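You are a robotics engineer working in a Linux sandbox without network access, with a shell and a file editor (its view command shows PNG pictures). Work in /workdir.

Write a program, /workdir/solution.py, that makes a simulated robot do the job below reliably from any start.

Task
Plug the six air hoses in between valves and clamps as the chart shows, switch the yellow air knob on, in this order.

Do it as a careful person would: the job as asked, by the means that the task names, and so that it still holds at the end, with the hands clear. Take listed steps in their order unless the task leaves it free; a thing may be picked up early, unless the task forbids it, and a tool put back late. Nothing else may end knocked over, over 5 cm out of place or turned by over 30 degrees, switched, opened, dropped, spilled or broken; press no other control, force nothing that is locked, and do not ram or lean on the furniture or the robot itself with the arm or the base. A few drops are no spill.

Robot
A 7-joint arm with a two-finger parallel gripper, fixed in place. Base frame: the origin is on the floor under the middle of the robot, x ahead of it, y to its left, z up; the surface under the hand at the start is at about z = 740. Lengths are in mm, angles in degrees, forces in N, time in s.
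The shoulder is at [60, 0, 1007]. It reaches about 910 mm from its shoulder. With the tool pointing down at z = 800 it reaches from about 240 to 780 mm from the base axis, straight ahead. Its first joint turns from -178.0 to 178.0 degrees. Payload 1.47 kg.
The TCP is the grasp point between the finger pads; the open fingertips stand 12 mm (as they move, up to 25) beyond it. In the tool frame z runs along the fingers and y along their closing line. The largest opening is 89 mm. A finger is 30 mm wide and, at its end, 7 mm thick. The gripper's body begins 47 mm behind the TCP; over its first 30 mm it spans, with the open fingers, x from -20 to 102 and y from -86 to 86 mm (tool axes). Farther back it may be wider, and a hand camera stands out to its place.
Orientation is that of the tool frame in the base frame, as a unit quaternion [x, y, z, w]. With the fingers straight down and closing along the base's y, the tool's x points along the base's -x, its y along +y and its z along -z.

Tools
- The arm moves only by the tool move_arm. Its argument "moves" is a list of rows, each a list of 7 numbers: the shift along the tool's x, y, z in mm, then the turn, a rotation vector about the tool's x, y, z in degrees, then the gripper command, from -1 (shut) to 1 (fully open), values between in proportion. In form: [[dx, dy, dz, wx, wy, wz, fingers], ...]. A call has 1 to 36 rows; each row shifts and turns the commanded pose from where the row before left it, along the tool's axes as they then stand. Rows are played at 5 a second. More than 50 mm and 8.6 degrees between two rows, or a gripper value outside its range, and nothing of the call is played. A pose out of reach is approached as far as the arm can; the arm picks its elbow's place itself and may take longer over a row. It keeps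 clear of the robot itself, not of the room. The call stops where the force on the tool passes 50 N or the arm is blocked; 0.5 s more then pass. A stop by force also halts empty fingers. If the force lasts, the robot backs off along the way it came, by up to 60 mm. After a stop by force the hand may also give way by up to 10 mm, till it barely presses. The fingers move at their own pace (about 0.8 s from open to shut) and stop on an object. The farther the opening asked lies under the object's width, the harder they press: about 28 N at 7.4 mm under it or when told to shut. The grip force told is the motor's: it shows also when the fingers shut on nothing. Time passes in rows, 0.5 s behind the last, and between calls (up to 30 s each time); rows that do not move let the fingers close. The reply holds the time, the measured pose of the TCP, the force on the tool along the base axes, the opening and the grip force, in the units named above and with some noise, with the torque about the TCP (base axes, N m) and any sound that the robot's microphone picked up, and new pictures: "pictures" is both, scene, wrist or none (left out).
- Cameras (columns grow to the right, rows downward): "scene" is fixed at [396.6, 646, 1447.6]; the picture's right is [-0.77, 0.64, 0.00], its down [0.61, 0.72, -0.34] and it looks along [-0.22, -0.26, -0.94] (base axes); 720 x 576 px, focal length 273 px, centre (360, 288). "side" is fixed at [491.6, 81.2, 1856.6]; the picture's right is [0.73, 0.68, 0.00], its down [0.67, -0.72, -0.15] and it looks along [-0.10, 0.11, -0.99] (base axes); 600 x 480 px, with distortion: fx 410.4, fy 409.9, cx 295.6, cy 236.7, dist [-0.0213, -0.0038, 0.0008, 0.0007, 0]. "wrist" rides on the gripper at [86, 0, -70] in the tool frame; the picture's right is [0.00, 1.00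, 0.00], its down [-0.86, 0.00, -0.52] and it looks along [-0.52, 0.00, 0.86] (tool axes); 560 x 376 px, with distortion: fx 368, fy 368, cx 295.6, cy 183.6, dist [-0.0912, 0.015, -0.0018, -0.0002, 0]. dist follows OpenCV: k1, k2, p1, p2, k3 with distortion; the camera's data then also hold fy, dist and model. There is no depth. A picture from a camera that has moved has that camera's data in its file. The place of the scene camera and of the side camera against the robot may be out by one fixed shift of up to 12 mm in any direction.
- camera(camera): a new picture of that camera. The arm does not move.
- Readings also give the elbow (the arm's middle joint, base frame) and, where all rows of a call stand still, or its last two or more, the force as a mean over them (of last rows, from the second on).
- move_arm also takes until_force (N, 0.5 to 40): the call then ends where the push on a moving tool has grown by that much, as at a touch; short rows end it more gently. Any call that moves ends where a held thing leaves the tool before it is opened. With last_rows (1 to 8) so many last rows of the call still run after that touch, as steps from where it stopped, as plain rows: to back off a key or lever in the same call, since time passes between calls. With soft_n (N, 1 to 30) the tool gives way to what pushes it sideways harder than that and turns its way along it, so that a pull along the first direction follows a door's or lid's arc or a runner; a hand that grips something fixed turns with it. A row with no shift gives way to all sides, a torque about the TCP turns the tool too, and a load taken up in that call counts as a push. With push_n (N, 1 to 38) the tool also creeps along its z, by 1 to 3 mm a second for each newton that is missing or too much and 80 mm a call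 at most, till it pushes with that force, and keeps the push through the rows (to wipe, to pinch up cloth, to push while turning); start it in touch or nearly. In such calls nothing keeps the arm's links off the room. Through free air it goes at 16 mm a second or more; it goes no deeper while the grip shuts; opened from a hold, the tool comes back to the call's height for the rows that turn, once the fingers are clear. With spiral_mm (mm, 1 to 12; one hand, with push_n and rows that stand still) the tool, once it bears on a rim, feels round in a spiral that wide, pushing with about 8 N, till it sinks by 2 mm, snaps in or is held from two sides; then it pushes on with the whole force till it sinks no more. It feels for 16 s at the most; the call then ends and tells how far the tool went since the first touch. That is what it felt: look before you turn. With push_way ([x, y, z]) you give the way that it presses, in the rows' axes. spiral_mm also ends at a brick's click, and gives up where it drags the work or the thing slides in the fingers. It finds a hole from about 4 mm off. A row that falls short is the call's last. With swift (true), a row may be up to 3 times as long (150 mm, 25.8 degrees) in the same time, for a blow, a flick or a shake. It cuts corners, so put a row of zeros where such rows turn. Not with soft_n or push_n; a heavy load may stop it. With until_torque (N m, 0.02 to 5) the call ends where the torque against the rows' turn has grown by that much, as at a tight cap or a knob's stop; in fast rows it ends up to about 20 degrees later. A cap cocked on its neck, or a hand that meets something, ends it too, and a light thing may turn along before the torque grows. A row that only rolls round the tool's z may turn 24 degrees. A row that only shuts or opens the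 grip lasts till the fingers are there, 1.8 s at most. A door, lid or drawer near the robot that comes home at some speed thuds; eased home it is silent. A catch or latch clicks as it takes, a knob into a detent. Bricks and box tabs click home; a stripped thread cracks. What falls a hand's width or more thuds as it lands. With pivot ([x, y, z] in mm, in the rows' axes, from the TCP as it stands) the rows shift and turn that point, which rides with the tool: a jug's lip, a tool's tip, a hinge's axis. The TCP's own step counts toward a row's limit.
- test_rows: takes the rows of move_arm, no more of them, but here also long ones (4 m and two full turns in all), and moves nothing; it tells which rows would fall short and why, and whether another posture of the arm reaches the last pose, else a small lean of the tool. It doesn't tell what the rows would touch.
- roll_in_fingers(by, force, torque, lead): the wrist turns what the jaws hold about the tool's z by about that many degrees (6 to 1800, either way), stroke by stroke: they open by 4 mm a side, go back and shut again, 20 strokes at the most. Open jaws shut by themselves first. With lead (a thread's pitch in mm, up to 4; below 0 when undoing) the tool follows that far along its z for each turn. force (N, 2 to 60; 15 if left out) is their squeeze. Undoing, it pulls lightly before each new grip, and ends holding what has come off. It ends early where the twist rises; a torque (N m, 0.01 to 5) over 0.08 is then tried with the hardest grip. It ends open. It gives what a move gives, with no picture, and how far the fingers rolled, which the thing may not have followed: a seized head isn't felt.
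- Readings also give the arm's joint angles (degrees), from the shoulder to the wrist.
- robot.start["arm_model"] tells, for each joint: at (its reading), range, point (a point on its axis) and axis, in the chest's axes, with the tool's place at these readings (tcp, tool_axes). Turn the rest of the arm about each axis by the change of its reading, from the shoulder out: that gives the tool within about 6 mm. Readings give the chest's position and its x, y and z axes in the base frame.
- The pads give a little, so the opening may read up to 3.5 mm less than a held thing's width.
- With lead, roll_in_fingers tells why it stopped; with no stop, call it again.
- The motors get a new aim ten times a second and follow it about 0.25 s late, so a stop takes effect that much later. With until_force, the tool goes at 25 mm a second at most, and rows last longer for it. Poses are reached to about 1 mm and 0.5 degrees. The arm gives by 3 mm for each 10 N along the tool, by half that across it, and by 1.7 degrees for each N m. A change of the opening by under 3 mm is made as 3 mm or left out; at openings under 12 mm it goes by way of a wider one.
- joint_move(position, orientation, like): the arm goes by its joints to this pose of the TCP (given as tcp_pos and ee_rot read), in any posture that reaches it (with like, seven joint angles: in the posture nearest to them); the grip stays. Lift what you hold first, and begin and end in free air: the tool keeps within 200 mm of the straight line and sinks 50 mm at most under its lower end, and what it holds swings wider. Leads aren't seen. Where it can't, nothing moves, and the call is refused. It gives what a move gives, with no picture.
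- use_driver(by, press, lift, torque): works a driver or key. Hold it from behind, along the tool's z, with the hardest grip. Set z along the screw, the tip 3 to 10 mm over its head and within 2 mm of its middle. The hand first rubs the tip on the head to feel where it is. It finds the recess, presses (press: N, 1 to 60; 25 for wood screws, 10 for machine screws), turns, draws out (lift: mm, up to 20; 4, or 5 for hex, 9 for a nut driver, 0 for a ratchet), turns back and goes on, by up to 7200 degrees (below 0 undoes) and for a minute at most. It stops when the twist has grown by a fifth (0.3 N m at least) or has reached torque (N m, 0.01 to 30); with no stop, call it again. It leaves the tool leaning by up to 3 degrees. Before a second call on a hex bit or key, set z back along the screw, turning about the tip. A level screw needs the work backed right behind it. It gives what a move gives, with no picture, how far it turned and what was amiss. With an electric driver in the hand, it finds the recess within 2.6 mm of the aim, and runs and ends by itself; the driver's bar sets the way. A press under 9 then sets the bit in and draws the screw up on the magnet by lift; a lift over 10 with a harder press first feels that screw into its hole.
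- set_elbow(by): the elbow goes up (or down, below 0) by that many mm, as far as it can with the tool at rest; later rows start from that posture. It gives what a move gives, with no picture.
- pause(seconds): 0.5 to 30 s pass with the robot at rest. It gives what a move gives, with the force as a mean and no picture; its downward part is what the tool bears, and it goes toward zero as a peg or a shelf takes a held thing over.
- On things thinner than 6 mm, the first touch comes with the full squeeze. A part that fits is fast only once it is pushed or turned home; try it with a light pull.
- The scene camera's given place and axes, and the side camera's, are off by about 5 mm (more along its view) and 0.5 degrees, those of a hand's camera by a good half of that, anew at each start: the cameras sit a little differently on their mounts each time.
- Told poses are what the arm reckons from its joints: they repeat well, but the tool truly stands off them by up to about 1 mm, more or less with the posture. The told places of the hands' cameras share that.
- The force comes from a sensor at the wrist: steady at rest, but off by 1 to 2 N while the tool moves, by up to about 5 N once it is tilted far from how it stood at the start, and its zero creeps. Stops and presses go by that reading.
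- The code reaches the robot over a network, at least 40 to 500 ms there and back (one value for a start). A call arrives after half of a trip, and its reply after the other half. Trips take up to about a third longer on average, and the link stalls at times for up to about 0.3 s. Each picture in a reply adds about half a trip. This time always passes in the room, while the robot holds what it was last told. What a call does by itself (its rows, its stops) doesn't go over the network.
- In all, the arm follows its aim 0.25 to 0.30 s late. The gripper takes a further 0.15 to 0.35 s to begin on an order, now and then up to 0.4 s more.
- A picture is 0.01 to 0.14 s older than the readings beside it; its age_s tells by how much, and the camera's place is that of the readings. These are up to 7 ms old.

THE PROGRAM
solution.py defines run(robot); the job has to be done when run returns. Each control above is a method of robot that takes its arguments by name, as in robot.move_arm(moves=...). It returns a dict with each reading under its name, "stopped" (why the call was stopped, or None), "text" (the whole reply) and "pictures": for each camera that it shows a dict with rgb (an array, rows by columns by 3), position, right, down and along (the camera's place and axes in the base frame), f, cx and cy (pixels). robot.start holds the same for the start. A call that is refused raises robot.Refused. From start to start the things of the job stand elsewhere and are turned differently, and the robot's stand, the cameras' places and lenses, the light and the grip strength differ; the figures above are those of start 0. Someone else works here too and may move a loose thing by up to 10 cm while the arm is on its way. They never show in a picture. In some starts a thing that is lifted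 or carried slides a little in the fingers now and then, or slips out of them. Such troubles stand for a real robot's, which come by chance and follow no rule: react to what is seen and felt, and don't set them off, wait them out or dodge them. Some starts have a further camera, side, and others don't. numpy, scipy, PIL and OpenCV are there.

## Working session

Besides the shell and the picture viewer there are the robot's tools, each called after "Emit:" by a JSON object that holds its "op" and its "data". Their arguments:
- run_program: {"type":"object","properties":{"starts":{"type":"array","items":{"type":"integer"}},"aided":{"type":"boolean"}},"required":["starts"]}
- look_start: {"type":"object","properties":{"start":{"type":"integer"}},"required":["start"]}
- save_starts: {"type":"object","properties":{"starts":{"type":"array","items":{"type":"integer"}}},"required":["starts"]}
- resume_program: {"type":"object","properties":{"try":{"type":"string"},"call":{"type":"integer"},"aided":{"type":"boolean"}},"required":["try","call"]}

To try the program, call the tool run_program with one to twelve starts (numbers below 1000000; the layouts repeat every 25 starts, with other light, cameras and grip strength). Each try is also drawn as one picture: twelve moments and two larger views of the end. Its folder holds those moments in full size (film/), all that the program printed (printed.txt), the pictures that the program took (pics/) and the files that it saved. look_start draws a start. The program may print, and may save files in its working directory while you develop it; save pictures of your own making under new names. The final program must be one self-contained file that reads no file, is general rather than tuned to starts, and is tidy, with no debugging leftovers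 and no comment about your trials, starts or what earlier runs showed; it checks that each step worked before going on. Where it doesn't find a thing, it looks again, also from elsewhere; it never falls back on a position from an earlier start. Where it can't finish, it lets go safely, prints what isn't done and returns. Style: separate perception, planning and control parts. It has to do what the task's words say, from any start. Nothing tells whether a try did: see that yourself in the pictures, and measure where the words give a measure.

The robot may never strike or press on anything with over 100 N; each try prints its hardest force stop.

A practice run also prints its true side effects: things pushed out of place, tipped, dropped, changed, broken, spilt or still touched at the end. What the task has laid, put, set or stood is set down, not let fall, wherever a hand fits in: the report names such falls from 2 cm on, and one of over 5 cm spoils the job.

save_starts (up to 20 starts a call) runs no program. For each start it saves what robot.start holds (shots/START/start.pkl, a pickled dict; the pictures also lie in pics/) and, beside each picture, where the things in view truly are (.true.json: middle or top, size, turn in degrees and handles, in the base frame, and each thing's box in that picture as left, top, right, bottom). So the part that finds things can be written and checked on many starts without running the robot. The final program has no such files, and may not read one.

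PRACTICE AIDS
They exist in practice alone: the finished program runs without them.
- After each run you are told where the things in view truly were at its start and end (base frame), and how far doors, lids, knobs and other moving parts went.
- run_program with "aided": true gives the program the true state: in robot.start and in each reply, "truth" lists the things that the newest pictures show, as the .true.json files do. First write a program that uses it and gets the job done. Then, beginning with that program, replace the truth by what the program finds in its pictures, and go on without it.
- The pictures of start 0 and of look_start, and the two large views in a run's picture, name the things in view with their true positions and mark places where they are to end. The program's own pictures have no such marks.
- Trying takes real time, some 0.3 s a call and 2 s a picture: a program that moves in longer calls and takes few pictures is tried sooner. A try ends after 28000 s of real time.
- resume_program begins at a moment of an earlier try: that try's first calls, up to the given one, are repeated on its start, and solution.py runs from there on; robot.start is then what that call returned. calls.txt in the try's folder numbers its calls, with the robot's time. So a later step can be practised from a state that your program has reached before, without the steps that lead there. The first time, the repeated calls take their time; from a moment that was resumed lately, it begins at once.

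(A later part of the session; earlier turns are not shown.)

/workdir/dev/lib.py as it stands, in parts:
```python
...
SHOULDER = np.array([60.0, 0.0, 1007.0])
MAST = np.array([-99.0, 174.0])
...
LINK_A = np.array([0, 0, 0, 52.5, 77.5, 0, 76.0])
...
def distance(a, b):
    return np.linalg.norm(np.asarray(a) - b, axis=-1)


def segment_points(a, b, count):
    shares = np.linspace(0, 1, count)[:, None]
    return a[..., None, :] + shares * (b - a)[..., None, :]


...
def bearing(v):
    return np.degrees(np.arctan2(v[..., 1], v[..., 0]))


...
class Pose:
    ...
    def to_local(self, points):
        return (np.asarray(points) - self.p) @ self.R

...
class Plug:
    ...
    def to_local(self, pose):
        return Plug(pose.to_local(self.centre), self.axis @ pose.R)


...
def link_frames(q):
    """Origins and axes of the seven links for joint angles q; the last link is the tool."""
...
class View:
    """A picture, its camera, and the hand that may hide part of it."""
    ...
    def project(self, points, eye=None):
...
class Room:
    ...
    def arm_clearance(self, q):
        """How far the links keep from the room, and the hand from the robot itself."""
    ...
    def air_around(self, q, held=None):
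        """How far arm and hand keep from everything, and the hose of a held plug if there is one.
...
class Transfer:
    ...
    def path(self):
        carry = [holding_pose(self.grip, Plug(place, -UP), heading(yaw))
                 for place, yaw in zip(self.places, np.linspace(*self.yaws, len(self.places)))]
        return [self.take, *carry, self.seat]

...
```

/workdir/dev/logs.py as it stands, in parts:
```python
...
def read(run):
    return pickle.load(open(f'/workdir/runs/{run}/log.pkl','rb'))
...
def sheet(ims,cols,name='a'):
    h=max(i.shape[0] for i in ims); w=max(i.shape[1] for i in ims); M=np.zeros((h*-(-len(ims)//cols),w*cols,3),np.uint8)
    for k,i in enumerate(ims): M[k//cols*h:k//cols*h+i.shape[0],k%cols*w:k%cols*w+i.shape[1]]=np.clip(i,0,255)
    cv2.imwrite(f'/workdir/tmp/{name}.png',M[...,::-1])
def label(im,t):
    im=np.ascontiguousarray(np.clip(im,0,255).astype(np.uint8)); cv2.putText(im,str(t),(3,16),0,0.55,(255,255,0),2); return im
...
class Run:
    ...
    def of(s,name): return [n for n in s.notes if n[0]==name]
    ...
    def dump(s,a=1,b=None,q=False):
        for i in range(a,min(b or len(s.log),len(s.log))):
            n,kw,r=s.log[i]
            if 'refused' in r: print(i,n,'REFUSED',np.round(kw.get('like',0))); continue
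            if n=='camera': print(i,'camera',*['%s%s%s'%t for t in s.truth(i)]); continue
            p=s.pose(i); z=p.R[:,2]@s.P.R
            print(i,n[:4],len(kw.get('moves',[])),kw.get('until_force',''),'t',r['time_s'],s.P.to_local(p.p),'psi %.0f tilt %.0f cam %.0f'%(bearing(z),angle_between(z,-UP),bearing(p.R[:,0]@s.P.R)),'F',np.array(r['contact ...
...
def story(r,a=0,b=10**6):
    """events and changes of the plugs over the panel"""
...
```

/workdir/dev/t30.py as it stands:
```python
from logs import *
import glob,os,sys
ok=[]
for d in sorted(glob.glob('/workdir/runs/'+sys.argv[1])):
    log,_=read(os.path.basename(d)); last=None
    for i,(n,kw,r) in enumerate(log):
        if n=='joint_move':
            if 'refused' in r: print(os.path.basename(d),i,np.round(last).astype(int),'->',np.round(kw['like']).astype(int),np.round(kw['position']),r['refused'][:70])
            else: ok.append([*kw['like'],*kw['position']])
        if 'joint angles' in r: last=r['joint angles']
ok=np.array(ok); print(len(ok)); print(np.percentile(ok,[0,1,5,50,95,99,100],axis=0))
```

Emit:
{"op": "run_program", "data": {"starts": [16,20,21,22,23,24,8,2], "aided": true}}

```text
start 16: the program ran to its end; ended at 1621 s after 666 calls; force stops 0; side effects: none; picture: runs/032_start16/film.png
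truly, at the start (base frame, mm): blue air hose middle [63.0, 528.0, 744.0]; blue hose plug middle [135.0, 438.0, 748.0], turned -73.0 degrees; blue hose plug middle [167.0, 478.0, 748.0], turned 6.0 degrees; blue air hose middle [173.0, 669.0, 744.0]; blue hose plug middle [223.0, 565.0, 748.0], turned -86.0 degrees; blue hose plug middle [263.0, 597.0, 748.0], turned 6.0 degrees; blue air hose middle [256.0, 654.0, 744.0]; blue hose plug middle [324.0, 556.0, 748.0], turned 33.0 degrees; blue hose plug middle [335.0, 607.0, 748.0], turned 46.0 degrees; red air hose middle [646.0, 28.0, 744.0]; red hose plug middle [545.0, 86.0, 748.0], turned 3.0 degrees; red hose plug middle [581.0, 124.0, 748.0], turned -84.0 degrees; red air hose middle [740.0, 119.0, 744.0]; red hose plug middle [627.0, 144.0, 748.0], turned 21.0 degrees; red hose plug middle [649.0, 191.0, 748.0], turned -66.0 degrees; red air hose middle [822.0, 213.0, 744.0]
truly, at the end (base frame, mm): blue air hose middle [429.0, 385.0, 905.0]; blue hose plug middle [459.0, 389.0, 797.0], turned 3.0 degrees; blue hose plug middle [380.0, 377.0, 799.0], turned 73.0 degrees; blue air hose middle [411.0, 409.0, 897.0]; blue hose plug middle [414.0, 343.0, 799.0], turned 93.0 degrees; blue hose plug middle [381.0, 468.0, 798.0], turned 28.0 degrees; blue air hose middle [475.0, 248.0, 847.0]; blue hose plug middle [539.0, 310.0, 797.0], turned 21.0 degrees; blue hose plug middle [448.0, 309.0, 799.0], turned -51.0 degrees; red air hose middle [444.0, 390.0, 898.0]; red hose plug middle [353.0, 350.0, 800.0], turned -108.0 degrees; red hose plug middle [509.0, 438.0, 797.0], turned -171.0 degrees; red air hose middle [401.0, 420.0, 895.0]; red hose plug middle [387.0, 316.0, 800.0], turned -48.0 degrees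; red hose plug middle [430.0, 517.0, 797.0], turned -65.0 degrees; red air hose middle [503.0, 328.0, 893.0]
Setback at the blue hose 3-C: the loose plug is not where it was seen
Setback at the blue hose 3-C: the fingers shut to 0 mm instead of 14 mm
Setback at the blue hose 3-C: the plug did not go home
Setback at the blue hose 3-C: the loose plug is not where it was seen
Setback at the blue hose 3-C: the fingers shut to 0 mm instead of 14 mm
Done: six hoses are plugged in and the air is on.
real 2744 cpu 114 robot 1620 calls 667

start 20: the program ran to its end; ended at 623 s after 300 calls; force stops 0; side effects: none; picture: runs/032_start20/film.png
truly, at the start (base frame, mm): blue air hose middle [349.0, 126.0, 744.0]; blue hose plug middle [318.0, 15.0, 748.0], turned -127.0 degrees; blue hose plug middle [370.0, 12.0, 748.0], turned -48.0 degrees; blue air hose middle [493.0, 163.0, 744.0]; blue hose plug middle [428.0, 62.0, 748.0], turned -157.0 degrees; blue hose plug middle [477.0, 52.0, 748.0], turned -150.0 degrees; blue air hose middle [617.0, 199.0, 746.0]; blue hose plug middle [559.0, 103.0, 748.0], turned 58.0 degrees; blue hose plug middle [595.0, 94.0, 750.0], turned 100.0 degrees; red air hose middle [317.0, -566.0, 744.0]; red hose plug middle [335.0, -451.0, 748.0], turned -66.0 degrees; red hose plug middle [383.0, -471.0, 748.0], turned -152.0 degrees; red air hose middle [463.0, -590.0, 744.0]; red hose plug middle [453.0, -473.0, 748.0], turned -78.0 degrees; red hose plug middle [484.0, -482.0, 748.0], turned -44.0 degrees; red air hose middle [583.0, -608.0, 746.0]
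truly, at the end (base frame, mm): blue air hose middle [450.0, -77.0, 896.0]; blue hose plug middle [500.0, -88.0, 797.0], turned -116.0 degrees; blue hose plug middle [430.0, -71.0, 773.0], turned -112.0 degrees; blue air hose middle [468.0, -178.0, 909.0]; blue hose plug middle [435.0, -152.0, 799.0], turned 167.0 degrees; blue hose plug middle [500.0, -200.0, 797.0], turned 67.0 degrees; blue air hose middle [617.0, 199.0, 746.0]; blue hose plug middle [559.0, 103.0, 748.0], turned 58.0 degrees; blue hose plug middle [595.0, 94.0, 750.0], turned 100.0 degrees; red air hose middle [317.0, -566.0, 744.0]; red hose plug middle [335.0, -451.0, 748.0], turned -66.0 degrees; red hose plug middle [383.0, -471.0, 748.0], turned -152.0 degrees; red air hose middle [463.0, -590.0, 744.0]; red hose plug middle [453.0, -473.0, 748.0], turned -78.0 degrees; red hose plug middle [484.0, -482.0, 748.0], turned -44.0 degrees; red air hose middle [583.0, -608.0, 746.0]
 way there; nothing moved
REFUSED joint_move it found no way there; nothing moved
REFUSED joint_move it found no way there; nothing moved
REFUSED joint_move it found no way there; nothing moved
Setback at the blue hose 2-A: a joint move was refused: it found no way there; nothing moved
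REFUSED joint_move it found no way there; nothing moved
REFUSED joint_move it found no way there; nothing moved
REFUSED joint_move it found no way there; nothing moved
REFUSED joint_move it found no way there; nothing moved
Setback at the blue hose 2-A: a joint move was refused: it found no way there; nothing moved
REFUSED joint_move it found no way there; nothing moved
REFUSED joint_move it found no way there; nothing moved
REFUSED joint_move it found no way there; nothing moved
REFUSED joint_move it found no way there; nothing moved
Setback at the blue hose 2-A: a joint move was refused: it found no way there; nothing moved
REFUSED joint_move it found no way there; nothing moved
REFUSED joint_move it found no way there; nothing moved
REFUSED joint_move it found no way there; nothing moved
REFUSED joint_move it found no way there; nothing moved
Setback at the blue hose 2-A: a joint move was refused: it found no way there; nothing moved
solution.py:676: RuntimeWarning: Mean of empty slice.
  return np.sort(each, axis=0)[-2:].mean(axis=0)
  ret = ret.dtype.type(ret / rcount)
^^^^^^^^
  File "solution.py", line 689, in find_loose_plugs
    for guess in distinct(centres, axes, likeness(centres, axes), 0.55, 7):
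                 ~~~~~~~~^^^^^^^^^^^^^^^^^^^^^^^^^^^^^^^^^^^^^^^^^^^^^^^^^
  File "solution.py", line 601, in distinct
    left = np.nonzero(scores > least)[0]
           ~~~~~~~~~~^^^^^^^^^^^^^^^^
    return _wrapfunc(a, 'nonzero')
    return bound(*args, **kwds)
ValueError: Calling nonzero on 0d arrays is not allowed. Use np.atleast_1d(scalar).nonzero() instead. If the context of this error is of the form `arr[nonzero(cond)]`, just use `arr[cond]`.

real 1089 cpu 132 robot 623 calls 301

start 21: the program ran to its end; ended at 1672 s after 757 calls; force stops 0; side effects: none; picture: runs/032_start21/film.png
truly, at the start (base frame, mm): blue air hose middle [113.0, 501.0, 744.0]; blue hose plug middle [207.0, 433.0, 748.0], turned -44.0 degrees; blue hose plug middle [228.0, 480.0, 748.0], turned 23.0 degrees; blue air hose middle [245.0, 655.0, 746.0]; blue hose plug middle [254.0, 544.0, 748.0], turned 12.0 degrees; blue hose plug middle [271.0, 545.0, 749.0], turned 16.0 degrees; blue air hose middle [275.0, 694.0, 745.0]; blue hose plug middle [349.0, 607.0, 748.0], turned -114.0 degrees; blue hose plug middle [373.0, 635.0, 748.0], turned -132.0 degrees; red air hose middle [654.0, -9.0, 744.0]; red hose plug middle [573.0, 74.0, 748.0], turned -13.0 degrees; red hose plug middle [617.0, 101.0, 748.0], turned -99.0 degrees; red air hose middle [780.0, 109.0, 745.0]; red hose plug middle [669.0, 145.0, 748.0], turned -117.0 degrees; red hose plug middle [692.0, 181.0, 748.0], turned -103.0 degrees; red air hose middle [807.0, 149.0, 746.0]
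truly, at the end (base frame, mm): blue air hose middle [485.0, 421.0, 895.0]; blue hose plug middle [530.0, 389.0, 797.0], turned -60.0 degrees; blue hose plug middle [451.0, 377.0, 799.0], turned -127.0 degrees; blue air hose middle [573.0, 324.0, 902.0]; blue hose plug middle [609.0, 310.0, 797.0], turned 34.0 degrees; blue hose plug middle [519.0, 309.0, 799.0], turned 24.0 degrees; blue air hose middle [472.0, 417.0, 903.0]; blue hose plug middle [451.0, 468.0, 797.0], turned 82.0 degrees; blue hose plug middle [485.0, 343.0, 800.0], turned 148.0 degrees; red air hose middle [502.0, 400.0, 887.0]; red hose plug middle [424.0, 350.0, 799.0], turned -89.0 degrees; red hose plug middle [580.0, 438.0, 797.0], turned -50.0 degrees; red air hose middle [467.0, 422.0, 892.0]; red hose plug middle [458.0, 316.0, 799.0], turned -44.0 degrees; red hose plug middle [500.0, 517.0, 797.0], turned -57.0 degrees; red air hose middle [575.0, 321.0, 892.0]
Setback at the check: no plug shows in [('B', 'blue')]
Setback at the blue hose 1-B: the loose plug stands where it cannot be taken
REFUSED joint_move it found no way there; nothing moved
Setback at the blue hose 2-A: the loose plug was not found
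REFUSED joint_move it found no way there; nothing moved
Setback at the blue hose 2-A: the arm was stopped: stopped in row 1: the force on the tool changed by as much as was asked; the commanded pose now lies on the row's line, as far along as the tool got
Done: six hoses are plugged in and the air is on.
real 3056 cpu 162 robot 1672 calls 758

start 22: the program ran to its end; ended at 1202 s after 504 calls; force stops 0; side effects: none; picture: runs/032_start22/film.png
truly, at the start (base frame, mm): blue air hose middle [50.0, 475.0, 744.0]; blue hose plug middle [154.0, 424.0, 748.0], turned 72.0 degrees; blue hose plug middle [166.0, 474.0, 748.0], turned 64.0 degrees; blue air hose middle [115.0, 655.0, 744.0]; blue hose plug middle [202.0, 579.0, 748.0], turned -63.0 degrees; blue hose plug middle [227.0, 624.0, 748.0], turned 16.0 degrees; blue air hose middle [192.0, 737.0, 744.0]; blue hose plug middle [261.0, 644.0, 748.0], turned -75.0 degrees; blue hose plug middle [294.0, 683.0, 748.0], turned 4.0 degrees; red air hose middle [498.0, 50.0, 744.0]; red hose plug middle [431.0, 145.0, 748.0], turned -29.0 degrees; red hose plug middle [479.0, 164.0, 748.0], turned -109.0 degrees; red air hose middle [679.0, 121.0, 744.0]; red hose plug middle [589.0, 195.0, 748.0], turned -6.0 degrees; red hose plug middle [630.0, 226.0, 748.0], turned -93.0 degrees; red air hose middle [724.0, 203.0, 744.0]
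truly, at the end (base frame, mm): blue air hose middle [400.0, 424.0, 904.0]; blue hose plug middle [424.0, 425.0, 797.0], turned -20.0 degrees; blue hose plug middle [345.0, 412.0, 799.0], turned 67.0 degrees; blue air hose middle [377.0, 448.0, 897.0]; blue hose plug middle [378.0, 378.0, 799.0], turned 96.0 degrees; blue hose plug middle [345.0, 503.0, 797.0], turned 28.0 degrees; blue air hose middle [470.0, 360.0, 903.0]; blue hose plug middle [503.0, 345.0, 797.0], turned 30.0 degrees; blue hose plug middle [413.0, 344.0, 799.0], turned -8.0 degrees; red air hose middle [402.0, 419.0, 893.0]; red hose plug middle [473.0, 473.0, 797.0], turned 158.0 degrees; red hose plug middle [318.0, 385.0, 799.0], turned 136.0 degrees; red air hose middle [368.0, 456.0, 896.0]; red hose plug middle [351.0, 352.0, 799.0], turned -46.0 degrees; red hose plug middle [394.0, 553.0, 797.0], turned -79.0 degrees; red air hose middle [468.0, 356.0, 893.0]
REFUSED joint_move it found no way there; nothing moved
Done: six hoses are plugged in and the air is on.
real 1962 cpu 79 robot 1201 calls 505

start 23: the program ran to its end; ended at 2044 s after 872 calls; force stops 0; side effects: none; picture: runs/032_start23/film.png
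truly, at the start (base frame, mm): blue air hose middle [128.0, 463.0, 746.0]; blue hose plug middle [154.0, 352.0, 748.0], turned 23.0 degrees; blue hose plug middle [191.0, 366.0, 749.0], turned 28.0 degrees; blue air hose middle [133.0, 513.0, 745.0]; blue hose plug middle [244.0, 486.0, 748.0], turned -81.0 degrees; blue hose plug middle [246.0, 523.0, 748.0], turned -97.0 degrees; blue air hose middle [259.0, 662.0, 744.0]; blue hose plug middle [292.0, 551.0, 748.0], turned -95.0 degrees; blue hose plug middle [337.0, 576.0, 748.0], turned -16.0 degrees; red air hose middle [546.0, -67.0, 744.0]; red hose plug middle [505.0, 42.0, 748.0], turned -57.0 degrees; red hose plug middle [556.0, 49.0, 748.0], turned -132.0 degrees; red air hose middle [653.0, -7.0, 744.0]; red hose plug middle [600.0, 96.0, 748.0], turned -30.0 degrees; red hose plug middle [651.0, 108.0, 748.0], turned -116.0 degrees; red air hose middle [772.0, 104.0, 744.0]
truly, at the end (base frame, mm): blue air hose middle [440.0, 322.0, 882.0]; blue hose plug middle [381.0, 397.0, 797.0], turned -73.0 degrees; blue hose plug middle [414.0, 272.0, 799.0], turned -31.0 degrees; blue air hose middle [505.0, 255.0, 903.0]; blue hose plug middle [539.0, 239.0, 797.0], turned 31.0 degrees; blue hose plug middle [448.0, 238.0, 801.0], turned -8.0 degrees; blue air hose middle [435.0, 294.0, 906.0]; blue hose plug middle [380.0, 306.0, 799.0], turned -151.0 degrees; blue hose plug middle [460.0, 318.0, 797.0], turned 85.0 degrees; red air hose middle [390.0, 347.0, 896.0]; red hose plug middle [387.0, 246.0, 800.0], turned -48.0 degrees; red hose plug middle [430.0, 446.0, 798.0], turned -80.0 degrees; red air hose middle [424.0, 316.0, 895.0]; red hose plug middle [353.0, 280.0, 799.0], turned 108.0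 degrees; red hose plug middle [509.0, 368.0, 797.0], turned -10.0 degrees; red air hose middle [503.0, 249.0, 895.0]
Setback at the red hose 1-B: the loose plug was not found
Setback at the red hose 1-B: the loose plug stands where it cannot be taken
Setback at the red hose 1-B: the loose plug stands where it cannot be taken
Setback at the red hose 1-B: the loose plug stands where it cannot be taken
Setback at the red hose 1-B: the loose plug stands where it cannot be taken
Setback at the red hose 1-B: the fingers shut to 5 mm instead of 14 mm
Setback at the red hose 1-B: the loose plug stands where it cannot be taken
Setback at the red hose 1-B: the loose plug is not where it was seen
Done: six hoses are plugged in and the air is on.
real 3661 cpu 172 robot 2043 calls 873

start 24: the program ran to its end; ended at 1336 s after 591 calls; force stops 0; side effects: none; picture: runs/032_start24/film.png
truly, at the start (base frame, mm): blue air hose middle [161.0, 527.0, 744.0]; blue hose plug middle [239.0, 441.0, 748.0], turned -69.0 degrees; blue hose plug middle [269.0, 484.0, 748.0], turned 10.0 degrees; blue air hose middle [210.0, 599.0, 744.0]; blue hose plug middle [296.0, 522.0, 748.0], turned -64.0 degrees; blue hose plug middle [321.0, 567.0, 748.0], turned 15.0 degrees; blue air hose middle [295.0, 725.0, 744.0]; blue hose plug middle [353.0, 625.0, 748.0], turned -81.0 degrees; blue hose plug middle [391.0, 661.0, 748.0], turned -2.0 degrees; red air hose middle [647.0, -2.0, 744.0]; red hose plug middle [580.0, 92.0, 748.0], turned -22.0 degrees; red hose plug middle [628.0, 112.0, 748.0], turned -108.0 degrees; red air hose middle [749.0, 116.0, 744.0]; red hose plug middle [651.0, 175.0, 748.0], turned 9.0 degrees; red hose plug middle [685.0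, 214.0, 748.0], turned -64.0 degrees; red air hose middle [811.0, 173.0, 744.0]
truly, at the end (base frame, mm): blue air hose middle [549.0, 384.0, 852.0]; blue hose plug middle [530.0, 389.0, 797.0], turned -104.0 degrees; blue hose plug middle [451.0, 376.0, 799.0], turned -138.0 degrees; blue air hose middle [484.0, 410.0, 906.0]; blue hose plug middle [451.0, 468.0, 797.0], turned -47.0 degrees; blue hose plug middle [484.0, 343.0, 799.0], turned -22.0 degrees; blue air hose middle [574.0, 323.0, 902.0]; blue hose plug middle [609.0, 310.0, 797.0], turned 36.0 degrees; blue hose plug middle [519.0, 309.0, 800.0], turned 25.0 degrees; red air hose middle [508.0, 395.0, 900.0]; red hose plug middle [424.0, 350.0, 800.0], turned -122.0 degrees; red hose plug middle [580.0, 438.0, 797.0], turned -154.0 degrees; red air hose middle [470.0, 418.0, 896.0]; red hose plug middle [458.0, 316.0, 799.0], turned -49.0 degrees; red hose plug middle [501.0, 517.0, 797.0], turned -72.0 degrees; red air hose middle [575.0, 319.0, 894.0]
Setback at the check: no plug shows in [('B', 'blue')]
Setback at the blue hose 1-B: the loose plug stands where it cannot be taken
REFUSED joint_move it found no way there; nothing moved
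Done: six hoses are plugged in and the air is on.
real 2259 cpu 128 robot 1336 calls 592

start 8: the program ran to its end; ended at 1131 s after 493 calls; force stops 0; side effects: none; picture: runs/032_start8/film.png
truly, at the start (base frame, mm): blue air hose middle [3.0, 573.0, 744.0]; blue hose plug middle [46.0, 466.0, 748.0], turned -90.0 degrees; blue hose plug middle [89.0, 495.0, 748.0], turned -11.0 degrees; blue air hose middle [114.0, 672.0, 746.0]; blue hose plug middle [105.0, 555.0, 748.0], turned 5.0 degrees; blue hose plug middle [157.0, 565.0, 749.0], turned 17.0 degrees; blue air hose middle [146.0, 687.0, 765.0]; blue hose plug middle [243.0, 633.0, 749.0], turned -121.0 degrees; blue hose plug middle [250.0, 652.0, 747.0], turned -112.0 degrees; red air hose middle [522.0, -29.0, 744.0]; red hose plug middle [432.0, 44.0, 748.0], turned -6.0 degrees; red hose plug middle [473.0, 76.0, 748.0], turned -93.0 degrees; red air hose middle [582.0, 98.0, 744.0]; red hose plug middle [515.0, 192.0, 748.0], turned -21.0 degrees; red hose plug middle [562.0, 212.0, 748.0], turned -108.0 degrees; red air hose middle [691.0, 188.0, 744.0]
truly, at the end (base frame, mm): blue air hose middle [362.0, 382.0, 907.0]; blue hose plug middle [389.0, 389.0, 797.0], turned -67.0 degrees; blue hose plug middle [309.0, 377.0, 799.0], turned 73.0 degrees; blue air hose middle [338.0, 409.0, 897.0]; blue hose plug middle [343.0, 343.0, 799.0], turned 98.0 degrees; blue hose plug middle [310.0, 468.0, 797.0], turned 29.0 degrees; blue air hose middle [435.0, 329.0, 902.0]; blue hose plug middle [468.0, 310.0, 797.0], turned 31.0 degrees; blue hose plug middle [377.0, 309.0, 799.0], turned -39.0 degrees; red air hose middle [332.0, 419.0, 896.0]; red hose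 plug middle [316.0, 317.0, 800.0], turned -48.0 degrees; red hose plug middle [359.0, 517.0, 797.0], turned -66.0 degrees; red air hose middle [380.0, 381.0, 896.0]; red hose plug middle [282.0, 350.0, 799.0], turned -91.0 degrees; red hose plug middle [439.0, 438.0, 797.0], turned 86.0 degrees; red air hose middle [433.0, 322.0, 895.0]
Done: six hoses are plugged in and the air is on.
real 1931 cpu 72 robot 1131 calls 494

start 2: the program ran to its end; ended at 1316 s after 533 calls; force stops 0; side effects: none; picture: runs/032_start2/film.png
truly, at the start (base frame, mm): blue air hose middle [101.0, 511.0, 744.0]; blue hose plug middle [149.0, 405.0, 748.0], turned -88.0 degrees; blue hose plug middle [190.0, 436.0, 748.0], turned -8.0 degrees; blue air hose middle [269.0, 595.0, 744.0]; blue hose plug middle [296.0, 482.0, 748.0], turned -83.0 degrees; blue hose plug middle [343.0, 505.0, 748.0], turned -34.0 degrees; blue air hose middle [280.0, 640.0, 749.0]; blue hose plug middle [371.0, 576.0, 749.0], turned 8.0 degrees; blue hose plug middle [385.0, 621.0, 748.0], turned 146.0 degrees; red air hose middle [656.0, 11.0, 744.0]; red hose plug middle [548.0, 52.0, 748.0], turned 12.0 degrees; red hose plug middle [577.0, 95.0, 748.0], turned -74.0 degrees; red air hose middle [726.0, 83.0, 744.0]; red hose plug middle [623.0, 136.0, 748.0], turned 6.0 degrees; red hose plug middle [657.0, 175.0, 748.0], turned -81.0 degrees; red air hose middle [834.0, 175.0, 744.0]
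truly, at the end (base frame, mm): blue air hose middle [465.0, 356.0, 905.0]; blue hose plug middle [495.0, 354.0, 797.0], turned 2.0 degrees; blue hose plug middle [415.0, 341.0, 800.0], turned 74.0 degrees; blue air hose middle [539.0, 292.0, 902.0]; blue hose plug middle [574.0, 275.0, 797.0], turned 33.0 degrees; blue hose plug middle [483.0, 274.0, 799.0], turned 12.0 degrees; blue air hose middle [444.0, 385.0, 903.0]; blue hose plug middle [449.0, 308.0, 799.0], turned 130.0 degrees; blue hose plug middle [416.0, 432.0, 797.0], turned 118.0 degrees; red air hose middle [472.0, 346.0, 894.0]; red hose plug middle [544.0, 403.0, 798.0], turned 159.0 degrees; red hose plug middle [388.0, 315.0, 799.0], turned 142.0 degrees; red air hose middle [434.0, 381.0, 894.0]; red hose plug middle [422.0, 281.0, 799.0], turned -46.0 degrees; red hose plug middle [465.0, 482.0, 797.0], turned -48.0 degrees; red air hose middle [540.0, 286.0, 896.0]
Done: six hoses are plugged in and the air is on.
real 2096 cpu 89 robot 1315 calls 534
```

```bash
cd /workdir/dev; python3 t30.py '032_start20' | cut -c1-140 | head -24; python3 - <<'EOF'
from logs import *
r=Run('032_start20'); print(r.P.to_local(SHOULDER),r.P.p,bearing(r.P.R[:,0])); story(r)
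i=[i for i,x in enumerate(r.log) if 'refused' in x[2]]
print(i)
EOF
```

```text
032_start20 118 [-77 -38  23 144  29  88  77] -> [-80 -63  25 149  33  92  92] [ 269. -117. 1025.] it found no way there; nothing moved
032_start20 119 [-77 -38  23 144  29  88  77] -> [-79 -51  24 146  31  90  85] [ 275. -129. 1007.] it found no way there; nothing moved
032_start20 121 [-75 -44  22 145  29  88  82] -> [-79 -51  24 146  31  90  85] [ 275. -129. 1007.] it found no way there; nothing moved
032_start20 123 [-79 -48  24 146  31  90  82] -> [-79 -51  24 146  31  90  85] [ 275. -129. 1007.] it found no way there; nothing moved
032_start20 126 [-98 -26  26 137  36 104 142] -> [-79 -59  28 155  68  85  75] [ 384.  -84. 1030.] it found no way there; nothing moved
032_start20 128 [-85 -42  25 146  51  92 110] -> [-79 -59  28 155  68  85  75] [ 384.  -84. 1030.] it found no way there; nothing moved
032_start20 130 [-82 -51  26 151  59  88  93] -> [-79 -59  28 155  68  85  75] [ 384.  -84. 1030.] it found no way there; nothing moved
032_start20 131 [-82 -51  26 151  59  88  93] -> [-80 -55  27 153  63  87  84] [ 374.  -92. 1025.] it found no way there; nothing moved
032_start20 141 [-75 -45  42 141  75  78  80] -> [-80 -59  29 155  68  85  75] [ 384.  -84. 1030.] it found no way there; nothing moved
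032_start20 142 [-75 -45  42 141  75  78  80] -> [-78 -52  35 148  71  82  78] [ 433.  -60. 1042.] it found no way there; nothing moved
032_start20 144 [-73 -47  36 145  72  77  80] -> [-78 -52  35 148  71  82  78] [ 433.  -60. 1042.] it found no way there; nothing moved
032_start20 146 [-71 -48  34 147  70  77  79] -> [-78 -52  35 148  71  82  78] [ 433.  -60. 1042.] it found no way there; nothing moved
032_start20 157 [-75 -45  42 141  75  78  80] -> [-79 -59  29 155  68  85  75] [ 384.  -84. 1030.] it found no way there; nothing moved
032_start20 158 [-75 -45  42 141  75  78  80] -> [-77 -52  35 148  71  82  77] [ 433.  -61. 1042.] it found no way there; nothing moved
032_start20 160 [-72 -46  36 145  71  77  80] -> [-77 -52  35 148  71  82  77] [ 433.  -61. 1042.] it found no way there; nothing moved
032_start20 162 [-71 -47  34 146  70  76  80] -> [-77 -52  35 148  71  82  77] [ 433.  -61. 1042.] it found no way there; nothing moved
032_start20 208 [-76 -25   0 152  46  91 -14] -> [-78 -57  24 155  68  87  75] [ 382.  -83. 1043.] it found no way there; nothing moved
032_start20 209 [-76 -25   0 152  46  91 -14] -> [-77 -41  12 154  57  89  31] [ 337. -122. 1016.] it found no way there; nothing moved
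032_start20 211 [-74 -33   4 153  51  89   9] -> [-77 -41  12 154  57  89  31] [ 337. -122. 1016.] it found no way there; nothing moved
032_start20 213 [-73 -36   7 153  53  88  20] -> [-77 -41  12 154  57  89  31] [ 337. -122. 1016.] it found no way there; nothing moved
032_start20 226 [-90 -35  38 126  35  92  65] -> [-78 -56  24 155  68  87  75] [ 382.  -84. 1044.] it found no way there; nothing moved
032_start20 228 [-81 -45  30 141  50  88  71] -> [-78 -56  24 155  68  87  75] [ 382.  -84. 1044.] it found no way there; nothing moved
032_start20 229 [-81 -45  30 141  50  88  71] -> [-80 -51  27 148  59  87  73] [ 378.  -95. 1040.] it found no way there; nothing moved
032_start20 231 [-77 -47  26 145  54  85  74] -> [-80 -51  27 148  59  87  73] [ 378.  -95. 1040.] it found no way there; nothing moved
[-407.1  200.5 1007.4] [ 467.3 -200.1   -0.4] 0.04927309528719374
9 plug_in_first | 12 grasp | 21 b(-43,84,1254)37 b(9,196,1041)11 | 22 b(-62,87,1160)2 b(-64,146,1031)17 | 23 b(-34,80,1040)1 b(-37,141,899)16 | 24 b(-42,153,909)13 | 25 b(-31,47,850)1 b(-38,133,773)7 | 26 seat_plug 1blue b(-37,128,773)8 | 27 b(-32,48,823)2 b(-37,126,773)5 | 28 b(-34,48,816)2 | 29 b(-33,48,810)3 | 30 b(-36,49,816)3 b(-39,125,773)6 | 31 b(-35,49,812)3 | 32 b(-30,47,816)3 | 33 b(-32,47,812)3 | 34 b(-32,48,816)3 | 35 b(-33,48,810)3 | 38 b(-33,48,808)2 b(-37,124,773)2 | 39 b(-32,48,805)1 | 41 b(-34,124,773)7 | 42 b(-32,48,799)1 snap | 46 plug_in_second | 60 b(34,0,847)1 | 61 seat_plug Bblue | 62 b(33,0,821)0 | 63 b(33,1,815)1 | 64 b(33,1,808)2 | 67 b(33,0,806)1 | 68 b(33,0,803)1 | 71 b(33,-1,801)3 | 73 b(33,0,797)1 snap | 77 plug_in_first | 79 grasp | 88 b(17,141,1172)37 | 89 b(6,127,1159)1 b(-64,175,1031)10 | 90 b(6,127,1039)2 b(-66,156,896)12 | 91 b(-63,153,907)13 | 92 b(34,112,849)2 b(-33,144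,773)10 | 93 seat_plug Ablue b(-27,143,773)13 | 94 b(33,113,821)2 | 95 b(32,110,814)2 | 96 b(32,111,809)4 b(-26,141,773)9 | 97 b(31,110,815)5 | 98 b(31,110,810)4 | 99 b(34,113,815)4 | 100 b(34,113,810)4 | 101 b(33,112,815)4 | 102 b(32,112,808)2 | 105 b(33,112,804)0 b(-24,142,773)7 | 107 b(33,112,801)1 | 108 b(33,112,798)0 snap | 112 plug_in_second | 132 recover !!a joint move was refused: it found no wa | 133 plug_in_second | 147 recover !!a joint move was refused: it found no wa | 149 plug_in_second | 163 recover !!a joint move was refused: it found no wa | 165 replug grasp | 169 b(-23,144,773)8 | 172 b(33,113,800)1 | 173 b(33,112,805)0 | 174 b(34,112,810)1 pop | 175 b(-99,140,1207)1 b(-159,179,1078)13 | 176 b(-24,133,1158)1 b(-43,161,1015)24 | 177 b(-52,162,902)14 | 178 b(-52,163,908)14 | 179 b(32,112,848)1 b(-27,154,773)11 | 180 seat_plug Ablue b(-23,153,772)14 | 181 b(33,113,821)2 b(-23,151,773)11 | 182 b(32,113,816)1 | 183 b(32,112,809)2 | 184 b(29,114,815)2 | 185 b(29,114,811)2 | 186 b(34,111,815)1 | 187 b(34,112,809)1 | 190 b(33,112,807)1 b(-22,149,773)7 | 191 b(33,112,803)1 | 193 b(33,112,801)1 | 194 b(33,112,797)1 snap | 198 plug_in_second | 214 recover !!a joint move was refused: it found no wa | 216 plug_in_second | 232 recover !!a joint move was refused: it found no wa | 233 plug_in_second | 248 recover !!a joint move was refused: it found no wa | 250 replug grasp | 255 b(33,112,799)1 | 257 b(33,112,804)1 | 258 b(33,112,808)1 pop | 259 b(-39,115,1207)1 b(-106,146,1077)12 | 260 b(3,121,1157)1 b(-58,133,1013)16 | 261 b(2,122,1038)1 b(-85,142,896)7 | 262 b(-73,138,905)11 | 263 b(-46,129,773)7 | 264 seat_plug Ablue b(33,110,848)1 b(-40,128,773)9 | 265 b(34,112,821)1 | 266 b(32,111,814)1 | 267 b(33,112,809)2 | 268 b(30,110,815)2 | 269 b(30,110,811)2 | 270 b(34,114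,815)2 | 271 b(34,114,810)2 | 272 b(32,111,815)2 | 273 b(32,112,808)2 | 276 b(33,112,806)1 b(-38,128,773)4 | 277 b(33,112,803)0 | 280 b(33,112,797)1 snap | 284 plug_in_second | 299 recover !!a joint move was refused: it found no wa | 
[118, 119, 121, 123, 126, 128, 130, 131, 141, 142, 144, 146, 157, 158, 160, 162, 208, 209, 211, 213, 226, 228, 229, 231, 242, 244, 245, 247, 293, 294, 296, 298]
```

View /workdir/runs/032_start20/film.png

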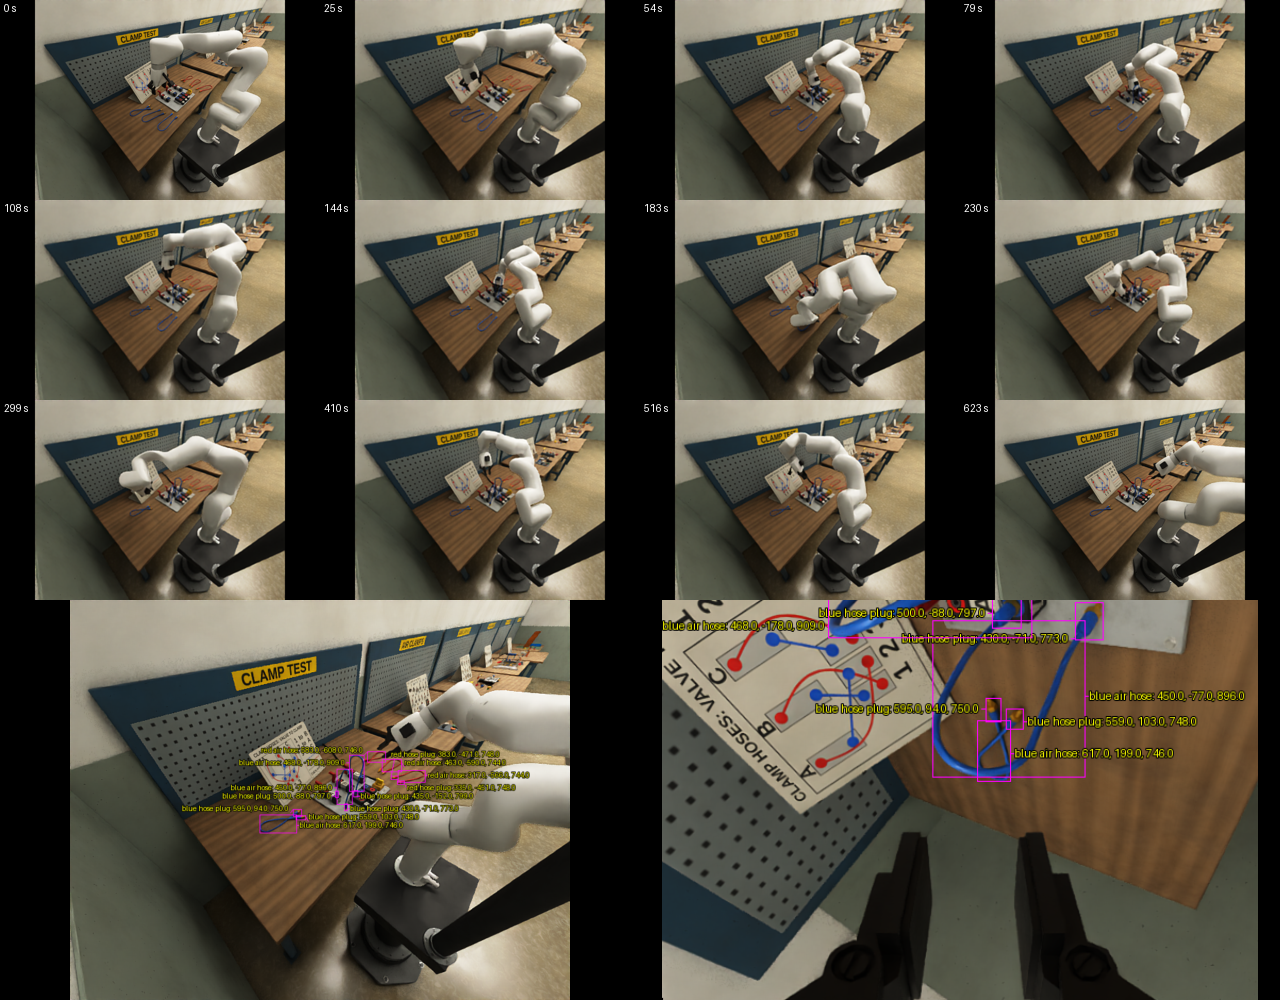

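```bash
cd /workdir/dev; cat > t31.py <<'EOF'
from logs import *
import glob,os,sys
def pts(q):
    origins, axes = link_frames(q)
    upper = segment_points(origins[..., 0, :], origins[..., 3, :], 4)
    crook = origins[..., 3, :] + axes[..., 3, :, 0] * LINK_A[4]
    fore = segment_points(crook, origins[..., 4, :], 5)
    return np.concatenate([upper[..., 1:, :], fore], axis=-2)
ok=[];bad=[]
for d in sorted(glob.glob('/workdir/runs/03[02]*')):
    log,_=read(os.path.basename(d)); last=None
    for i,(n,kw,r) in enumerate(log):
        if n=='joint_move':
            q=np.array(kw['like']); p=pts(q); dm=distance(p[:,:2],MAST); k=dm.argmin()
            row=(d[-7:],i,round(dm.min()),k,p[k].round(),q.round(), round(np.abs(q-last).max()))
            (bad if 'refused' in r else ok).append(row)
        if 'joint angles' in r: last=np.array(r['joint angles'])
for b in bad:
    if b[-1]<12 or 'start20' not in b[0]: print('BAD',*b)
for b in sorted(ok,key=lambda b:b[2])[:25]: print('ok',*b)
log,_=read('032_start20'); print({k:np.round(v['position']) for k,v in log[0][2]['pictures'].items()})
log,_=read('032_start21'); print({k:np.round(v['position']) for k,v in log[0][2]['pictures'].items()})
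EOF
python3 t31.py
```

```text
BAD start10 329 238 7 [ 139.  182. 1009.] [ -35.   46.   98.  169. -105.   76.  -37.] 39
BAD start10 330 289 0 [ 123.  -11. 1083.] [-25.  37.  79. 160. -93.  75. -27.] 19
BAD start10 332 289 0 [ 123.  -11. 1083.] [-25.  37.  79. 160. -93.  75. -27.] 12
BAD start11 100 197 3 [  97.  151. 1324.] [ 76.  25.  -7.  51. -29. 124. -63.] 101
BAD start12 111 209 5 [ 110.  180. 1340.] [116. -12. -31. 113.  48.  38. -92.] 49
BAD start12 112 213 5 [ 114.  176. 1319.] [ 127.  -16.  -39.  121.   73.   13. -101.] 25
BAD start14 99 301 0 [ 123.  -29. 1078.] [ 143.  -50.  -57.  105.  -71.   83. -125.] 142
BAD start14 187 276 0 [  67.  -46. 1094.] [ 77. -27. -89. 114.  30.  72. -98.] 50
BAD start20 121 143 2 [  42.  196. 1230.] [-79. -51.  24. 146.  31.  90.  85.] 7
BAD start20 123 143 2 [  42.  196. 1230.] [-79. -51.  24. 146.  31.  90.  85.] 3
BAD start20 131 152 2 [  48.  214. 1213.] [-80. -55.  27. 153.  63.  87.  84.] 9
BAD start20 142 148 2 [  45.  207. 1220.] [-78. -52.  35. 148.  71.  82.  78.] 7
BAD start20 144 148 2 [  45.  207. 1220.] [-78. -52.  35. 148.  71.  82.  78.] 6
BAD start20 146 148 2 [  45.  207. 1220.] [-78. -52.  35. 148.  71.  82.  78.] 6
BAD start20 158 147 2 [  45.  206. 1221.] [-77. -52.  35. 148.  71.  82.  77.] 7
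BAD start20 160 147 2 [  45.  206. 1221.] [-77. -52.  35. 148.  71.  82.  77.] 6
BAD start20 162 147 2 [  45.  206. 1221.] [-77. -52.  35. 148.  71.  82.  77.] 6
BAD start20 213 137 2 [  36.  151. 1262.] [-77. -41.  12. 154.  57.  89.  31.] 10
BAD start20 229 149 2 [  48.  198. 1229.] [-80. -51.  27. 148.  59.  87.  73.] 9
BAD start20 231 149 2 [  48.  198. 1229.] [-80. -51.  27. 148.  59.  87.  73.] 6
BAD start20 245 143 2 [  43.  194. 1232.] [-78. -50.  26. 148.  59.  87.  74.] 9
BAD start20 247 143 2 [  43.  194. 1232.] [-78. -50.  26. 148.  59.  87.  74.] 6
BAD start20 298 140 2 [  41.  176. 1246.] [-77. -46.  23. 150.  59.  80.  33.] 9
BAD start21 119 228 3 [ 109.   81. 1362.] [ 65.  11. -23.  71.   3. 101.  12.] 91
BAD start21 265 227 3 [  98.   62. 1367.] [ 71.   8. -35.  72.  -0. 102.  -6.] 95
BAD start22 180 235 0 [  84.   26. 1100.] [ 19.  15.  71.  77. -45. 121. -57.] 68
BAD start24 193 206 1 [ 104.  138. 1143.] [ 74.  37.  -5.  35. -34. 119. -80.] 125
ok start20 297 135 2 [  35.  161. 1256.] [-75. -43.  21. 149.  57.  78.  23.] 10
ok start20 122 138 2 [  39.  181. 1242.] [-77. -47.  23. 146.  30.  89.  84.] 3
ok start19 570 139 3 [ -57.   41. 1331.] [ -4. -40.  15. 156.  52.  34.  -2.] 82
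ok start20 161 139 2 [  38.  195. 1231.] [-75. -49.  36. 146.  71.  79.  79.] 3
ok start20 212 139 2 [  33.  131. 1273.] [-75. -37.   8. 153.  54.  89.  20.] 11
ok start14 385 140 2 [  40.  191. 1235.] [ 110.   44. -116.  136.   62.   60.  118.] 16
ok start15 582 140 3 [-114.   34. 1297.] [ -4. -53.  10. 163.  62.  61.  78.] 70
ok start16 532 140 2 [ -30.   51. 1286.] [-18. -29.  24. 148.  37.  47. 117.] 87
ok start20 145 140 2 [  39.  196. 1230.] [-75. -49.  36. 146.  72.  80.  79.] 3
ok start23 249 140 4 [  41.  176. 1328.] [ 54.   4.  47. 114. -43.  84.  53.] 34
ok start23 389 140 3 [-153.   44. 1272.] [-10. -61.   3. 161.  26.  83.  82.] 27
ok start23 814 140 5 [  32.  224. 1249.] [136.  -2. -37. 132. -49.  83.  58.] 51
ok start10 152 141 3 [ -12.   63. 1353.] [  7. -25.  39. 142.  36.  41. 138.] 62
ok start11 442 141 3 [-123.   35. 1306.] [ -7. -52.   7. 151.  16.  77. 110.] 65
ok start14 304 141 3 [  40.  193. 1327.] [109.  21. -35. 109. -39.  79.  47.] 67
ok start18 284 141 3 [  42.  178. 1336.] [105.  17. -20. 110. -39.  88.  55.] 70
ok start10 320 142 5 [  41.  196. 1248.] [142.  -9. -40. 139. -62.  76.  52.] 60
ok start11 53 142 3 [ -92.   32. 1330.] [  1. -43.  18. 143.  23.  76. 105.] 60
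ok start12 305 142 7 [   9.  267. 1222.] [144. -30. -34. 139. -33.  85. -40.] 39
ok start16 53 142 3 [  41.  155. 1348.] [ 96.  15.   1.  99. -42.  83.  47.] 26
ok start16 273 142 3 [  42.  177. 1313.] [ 97.  30. -38.  52. -18. 113. -80.] 15
ok start20 295 142 2 [  41.  152. 1262.] [-76. -40.  21. 148.  57.  78.  12.] 21
ok start15 358 143 3 [ -12.   61. 1369.] [  0. -20.  48. 112.  46.  83. -95.] 23
ok start21 748 143 2 [  43.  153. 1262.] [ 115.   33. -108.  120.   60.   57.  118.] 31
ok start23 440 143 4 [  44.  179. 1328.] [ 54.   4.  46. 113. -44.  84.  52.] 33
{'scene': array([  58.,  492., 1452.]), 'wrist': array([ 330.,  128., 1135.]), 'side': array([ 347., -565., 1811.])}
{'scene': array([ 226., -490., 1452.]), 'wrist': array([ 290.,  109., 1211.]), 'side': array([ 468.,  119., 1833.])}
```

```bash
cd /workdir/dev; python3 - <<'EOF'
from logs import *
r=Run('032_start20'); r.dump(284,302,True)
room=r.of('plan_transfer')[-1][2][0]
for i in (292,295,297,len(r.log)-1):
    while 'joint angles' not in r.log[i][2]: i-=1
    q=np.array(r.log[i][2]['joint angles']); print(i,room.air_around(q),room.arm_clearance(q))
EOF
```

```text
284 join 0  t 598.6 [134.5 279.7 982.5] psi -140 tilt 23 cam 40 F [ 0.4 -0.5  0.8] gap 27.9   [ -1  36  23  65 -21 103 -20]
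285 camera b[ 33. 112. 797.]1 b[-37. 129. 773.]5 b[-32.  48. 799.]1 b[ 33.   0. 797.]0
286 join 0  t 601.8 [-127.9  362.7  958.5] psi -98 tilt 54 cam 178 F [-1.3  0.5  1.6] gap 27.9   [   1   14   53  115  -31  108 -120]
287 camera b[ 33. 112. 797.]1 b[-37. 129. 773.]5 b[-32.  48. 799.]1 b[ 33.   0. 797.]0
288 join 0  t 604.2 [-145.1  205.2 1038.2] psi -169 tilt 38 cam 90 F [ 0.3 -1.1  1.6] gap 27.9   [-24 -11  26 117  -2 111 -87]
289 join 0  t 605.6 [-150.5   66.8 1040.5] psi 81 tilt 29 cam 7 F [ 0.1  0.6 -0.5] gap 27.9   [-52 -25   4 130  24  94 -60]
290 join 0  t 606.9 [-107.4  -53.5 1006.5] psi 34 tilt 43 cam -42 F [-0.1  1.8 -1. ] gap 27.9   [-63 -15   0 134  45  74 -45]
291 camera b[ 33. 112. 797.]1 b[-37. 129. 773.]5 b[-32.  48. 799.]1 b[ 33.   0. 797.]0
292 join 0  t 614.9 [ -90.2   39.1 1014.6] psi 30 tilt 41 cam -66 F [-0.8  1.8 -1.3] gap 27.9   [-74 -35  20 146  55  76  -9]
293 joint_move REFUSED [-80. -56.  26. 153.  63.  85.  75.]
294 joint_move REFUSED [-77. -46.  23. 150.  59.  80.  33.]
295 join 0  t 616.5 [ -90.9   57.1 1023.3] psi 29 tilt 42 cam -82 F [-0.8  1.2 -1.2] gap 27.9   [-72 -40  19 148  56  76  13]
296 joint_move REFUSED [-77. -46.  23. 150.  59.  80.  33.]
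297 join 0  t 617.8 [ -91.4   65.  1027.1] psi 28 tilt 42 cam -91 F [-1.   1.7 -1.4] gap 27.9   [-71 -42  19 149  56  76  24]
298 joint_move REFUSED [-77. -46.  23. 150.  59.  80.  33.]
299 move 1  t 618.9 [ -91.3   64.9 1027. ] psi 28 tilt 42 cam -91 F [-0.8  1.6 -1.4] gap 27.9   [-71 -42  19 149  56  76  24]
300 move 4 6 t 622.7 [-132.9   42.6 1078.8] psi 29 tilt 42 cam -91 F [-0.9  1.7 -0.9] gap 27.9   [-59 -42   0 143  42  80  31]
292 9.01640027771478 9.01640027771478
295 -7.004175128752848 -7.004175128752848
297 -14.58616135183901 -14.58616135183901
300 -51.473461044100546 -51.473461044100546
```

```bash
cd /workdir/dev; python3 - <<'EOF'
from logs import *
ims=[]
for name in ('032_start20','032_start21','030_start14'):
    log,_=read(name)
    for k in ('scene','side'):
        if k not in log[0][2]['pictures']: continue
        v=View(log[0][2]['pictures'][k]); im=np.ascontiguousarray(np.clip(v.rgb,0,255).astype(np.uint8))
        for z in range(400,1500,50):
            for xy,c in ((MAST,(255,0,0)),((60,0),(0,255,0))):
                p=v.project(np.array([[*xy,z]],float))[0]
                if np.isfinite(p).all(): cv2.circle(im,tuple(int(a) for a in np.clip(p,-999,2000)),2,c,-1)
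        ims.append(label(im,name+k))
sheet(ims,2)
EOF
```

```text
(no output)
```

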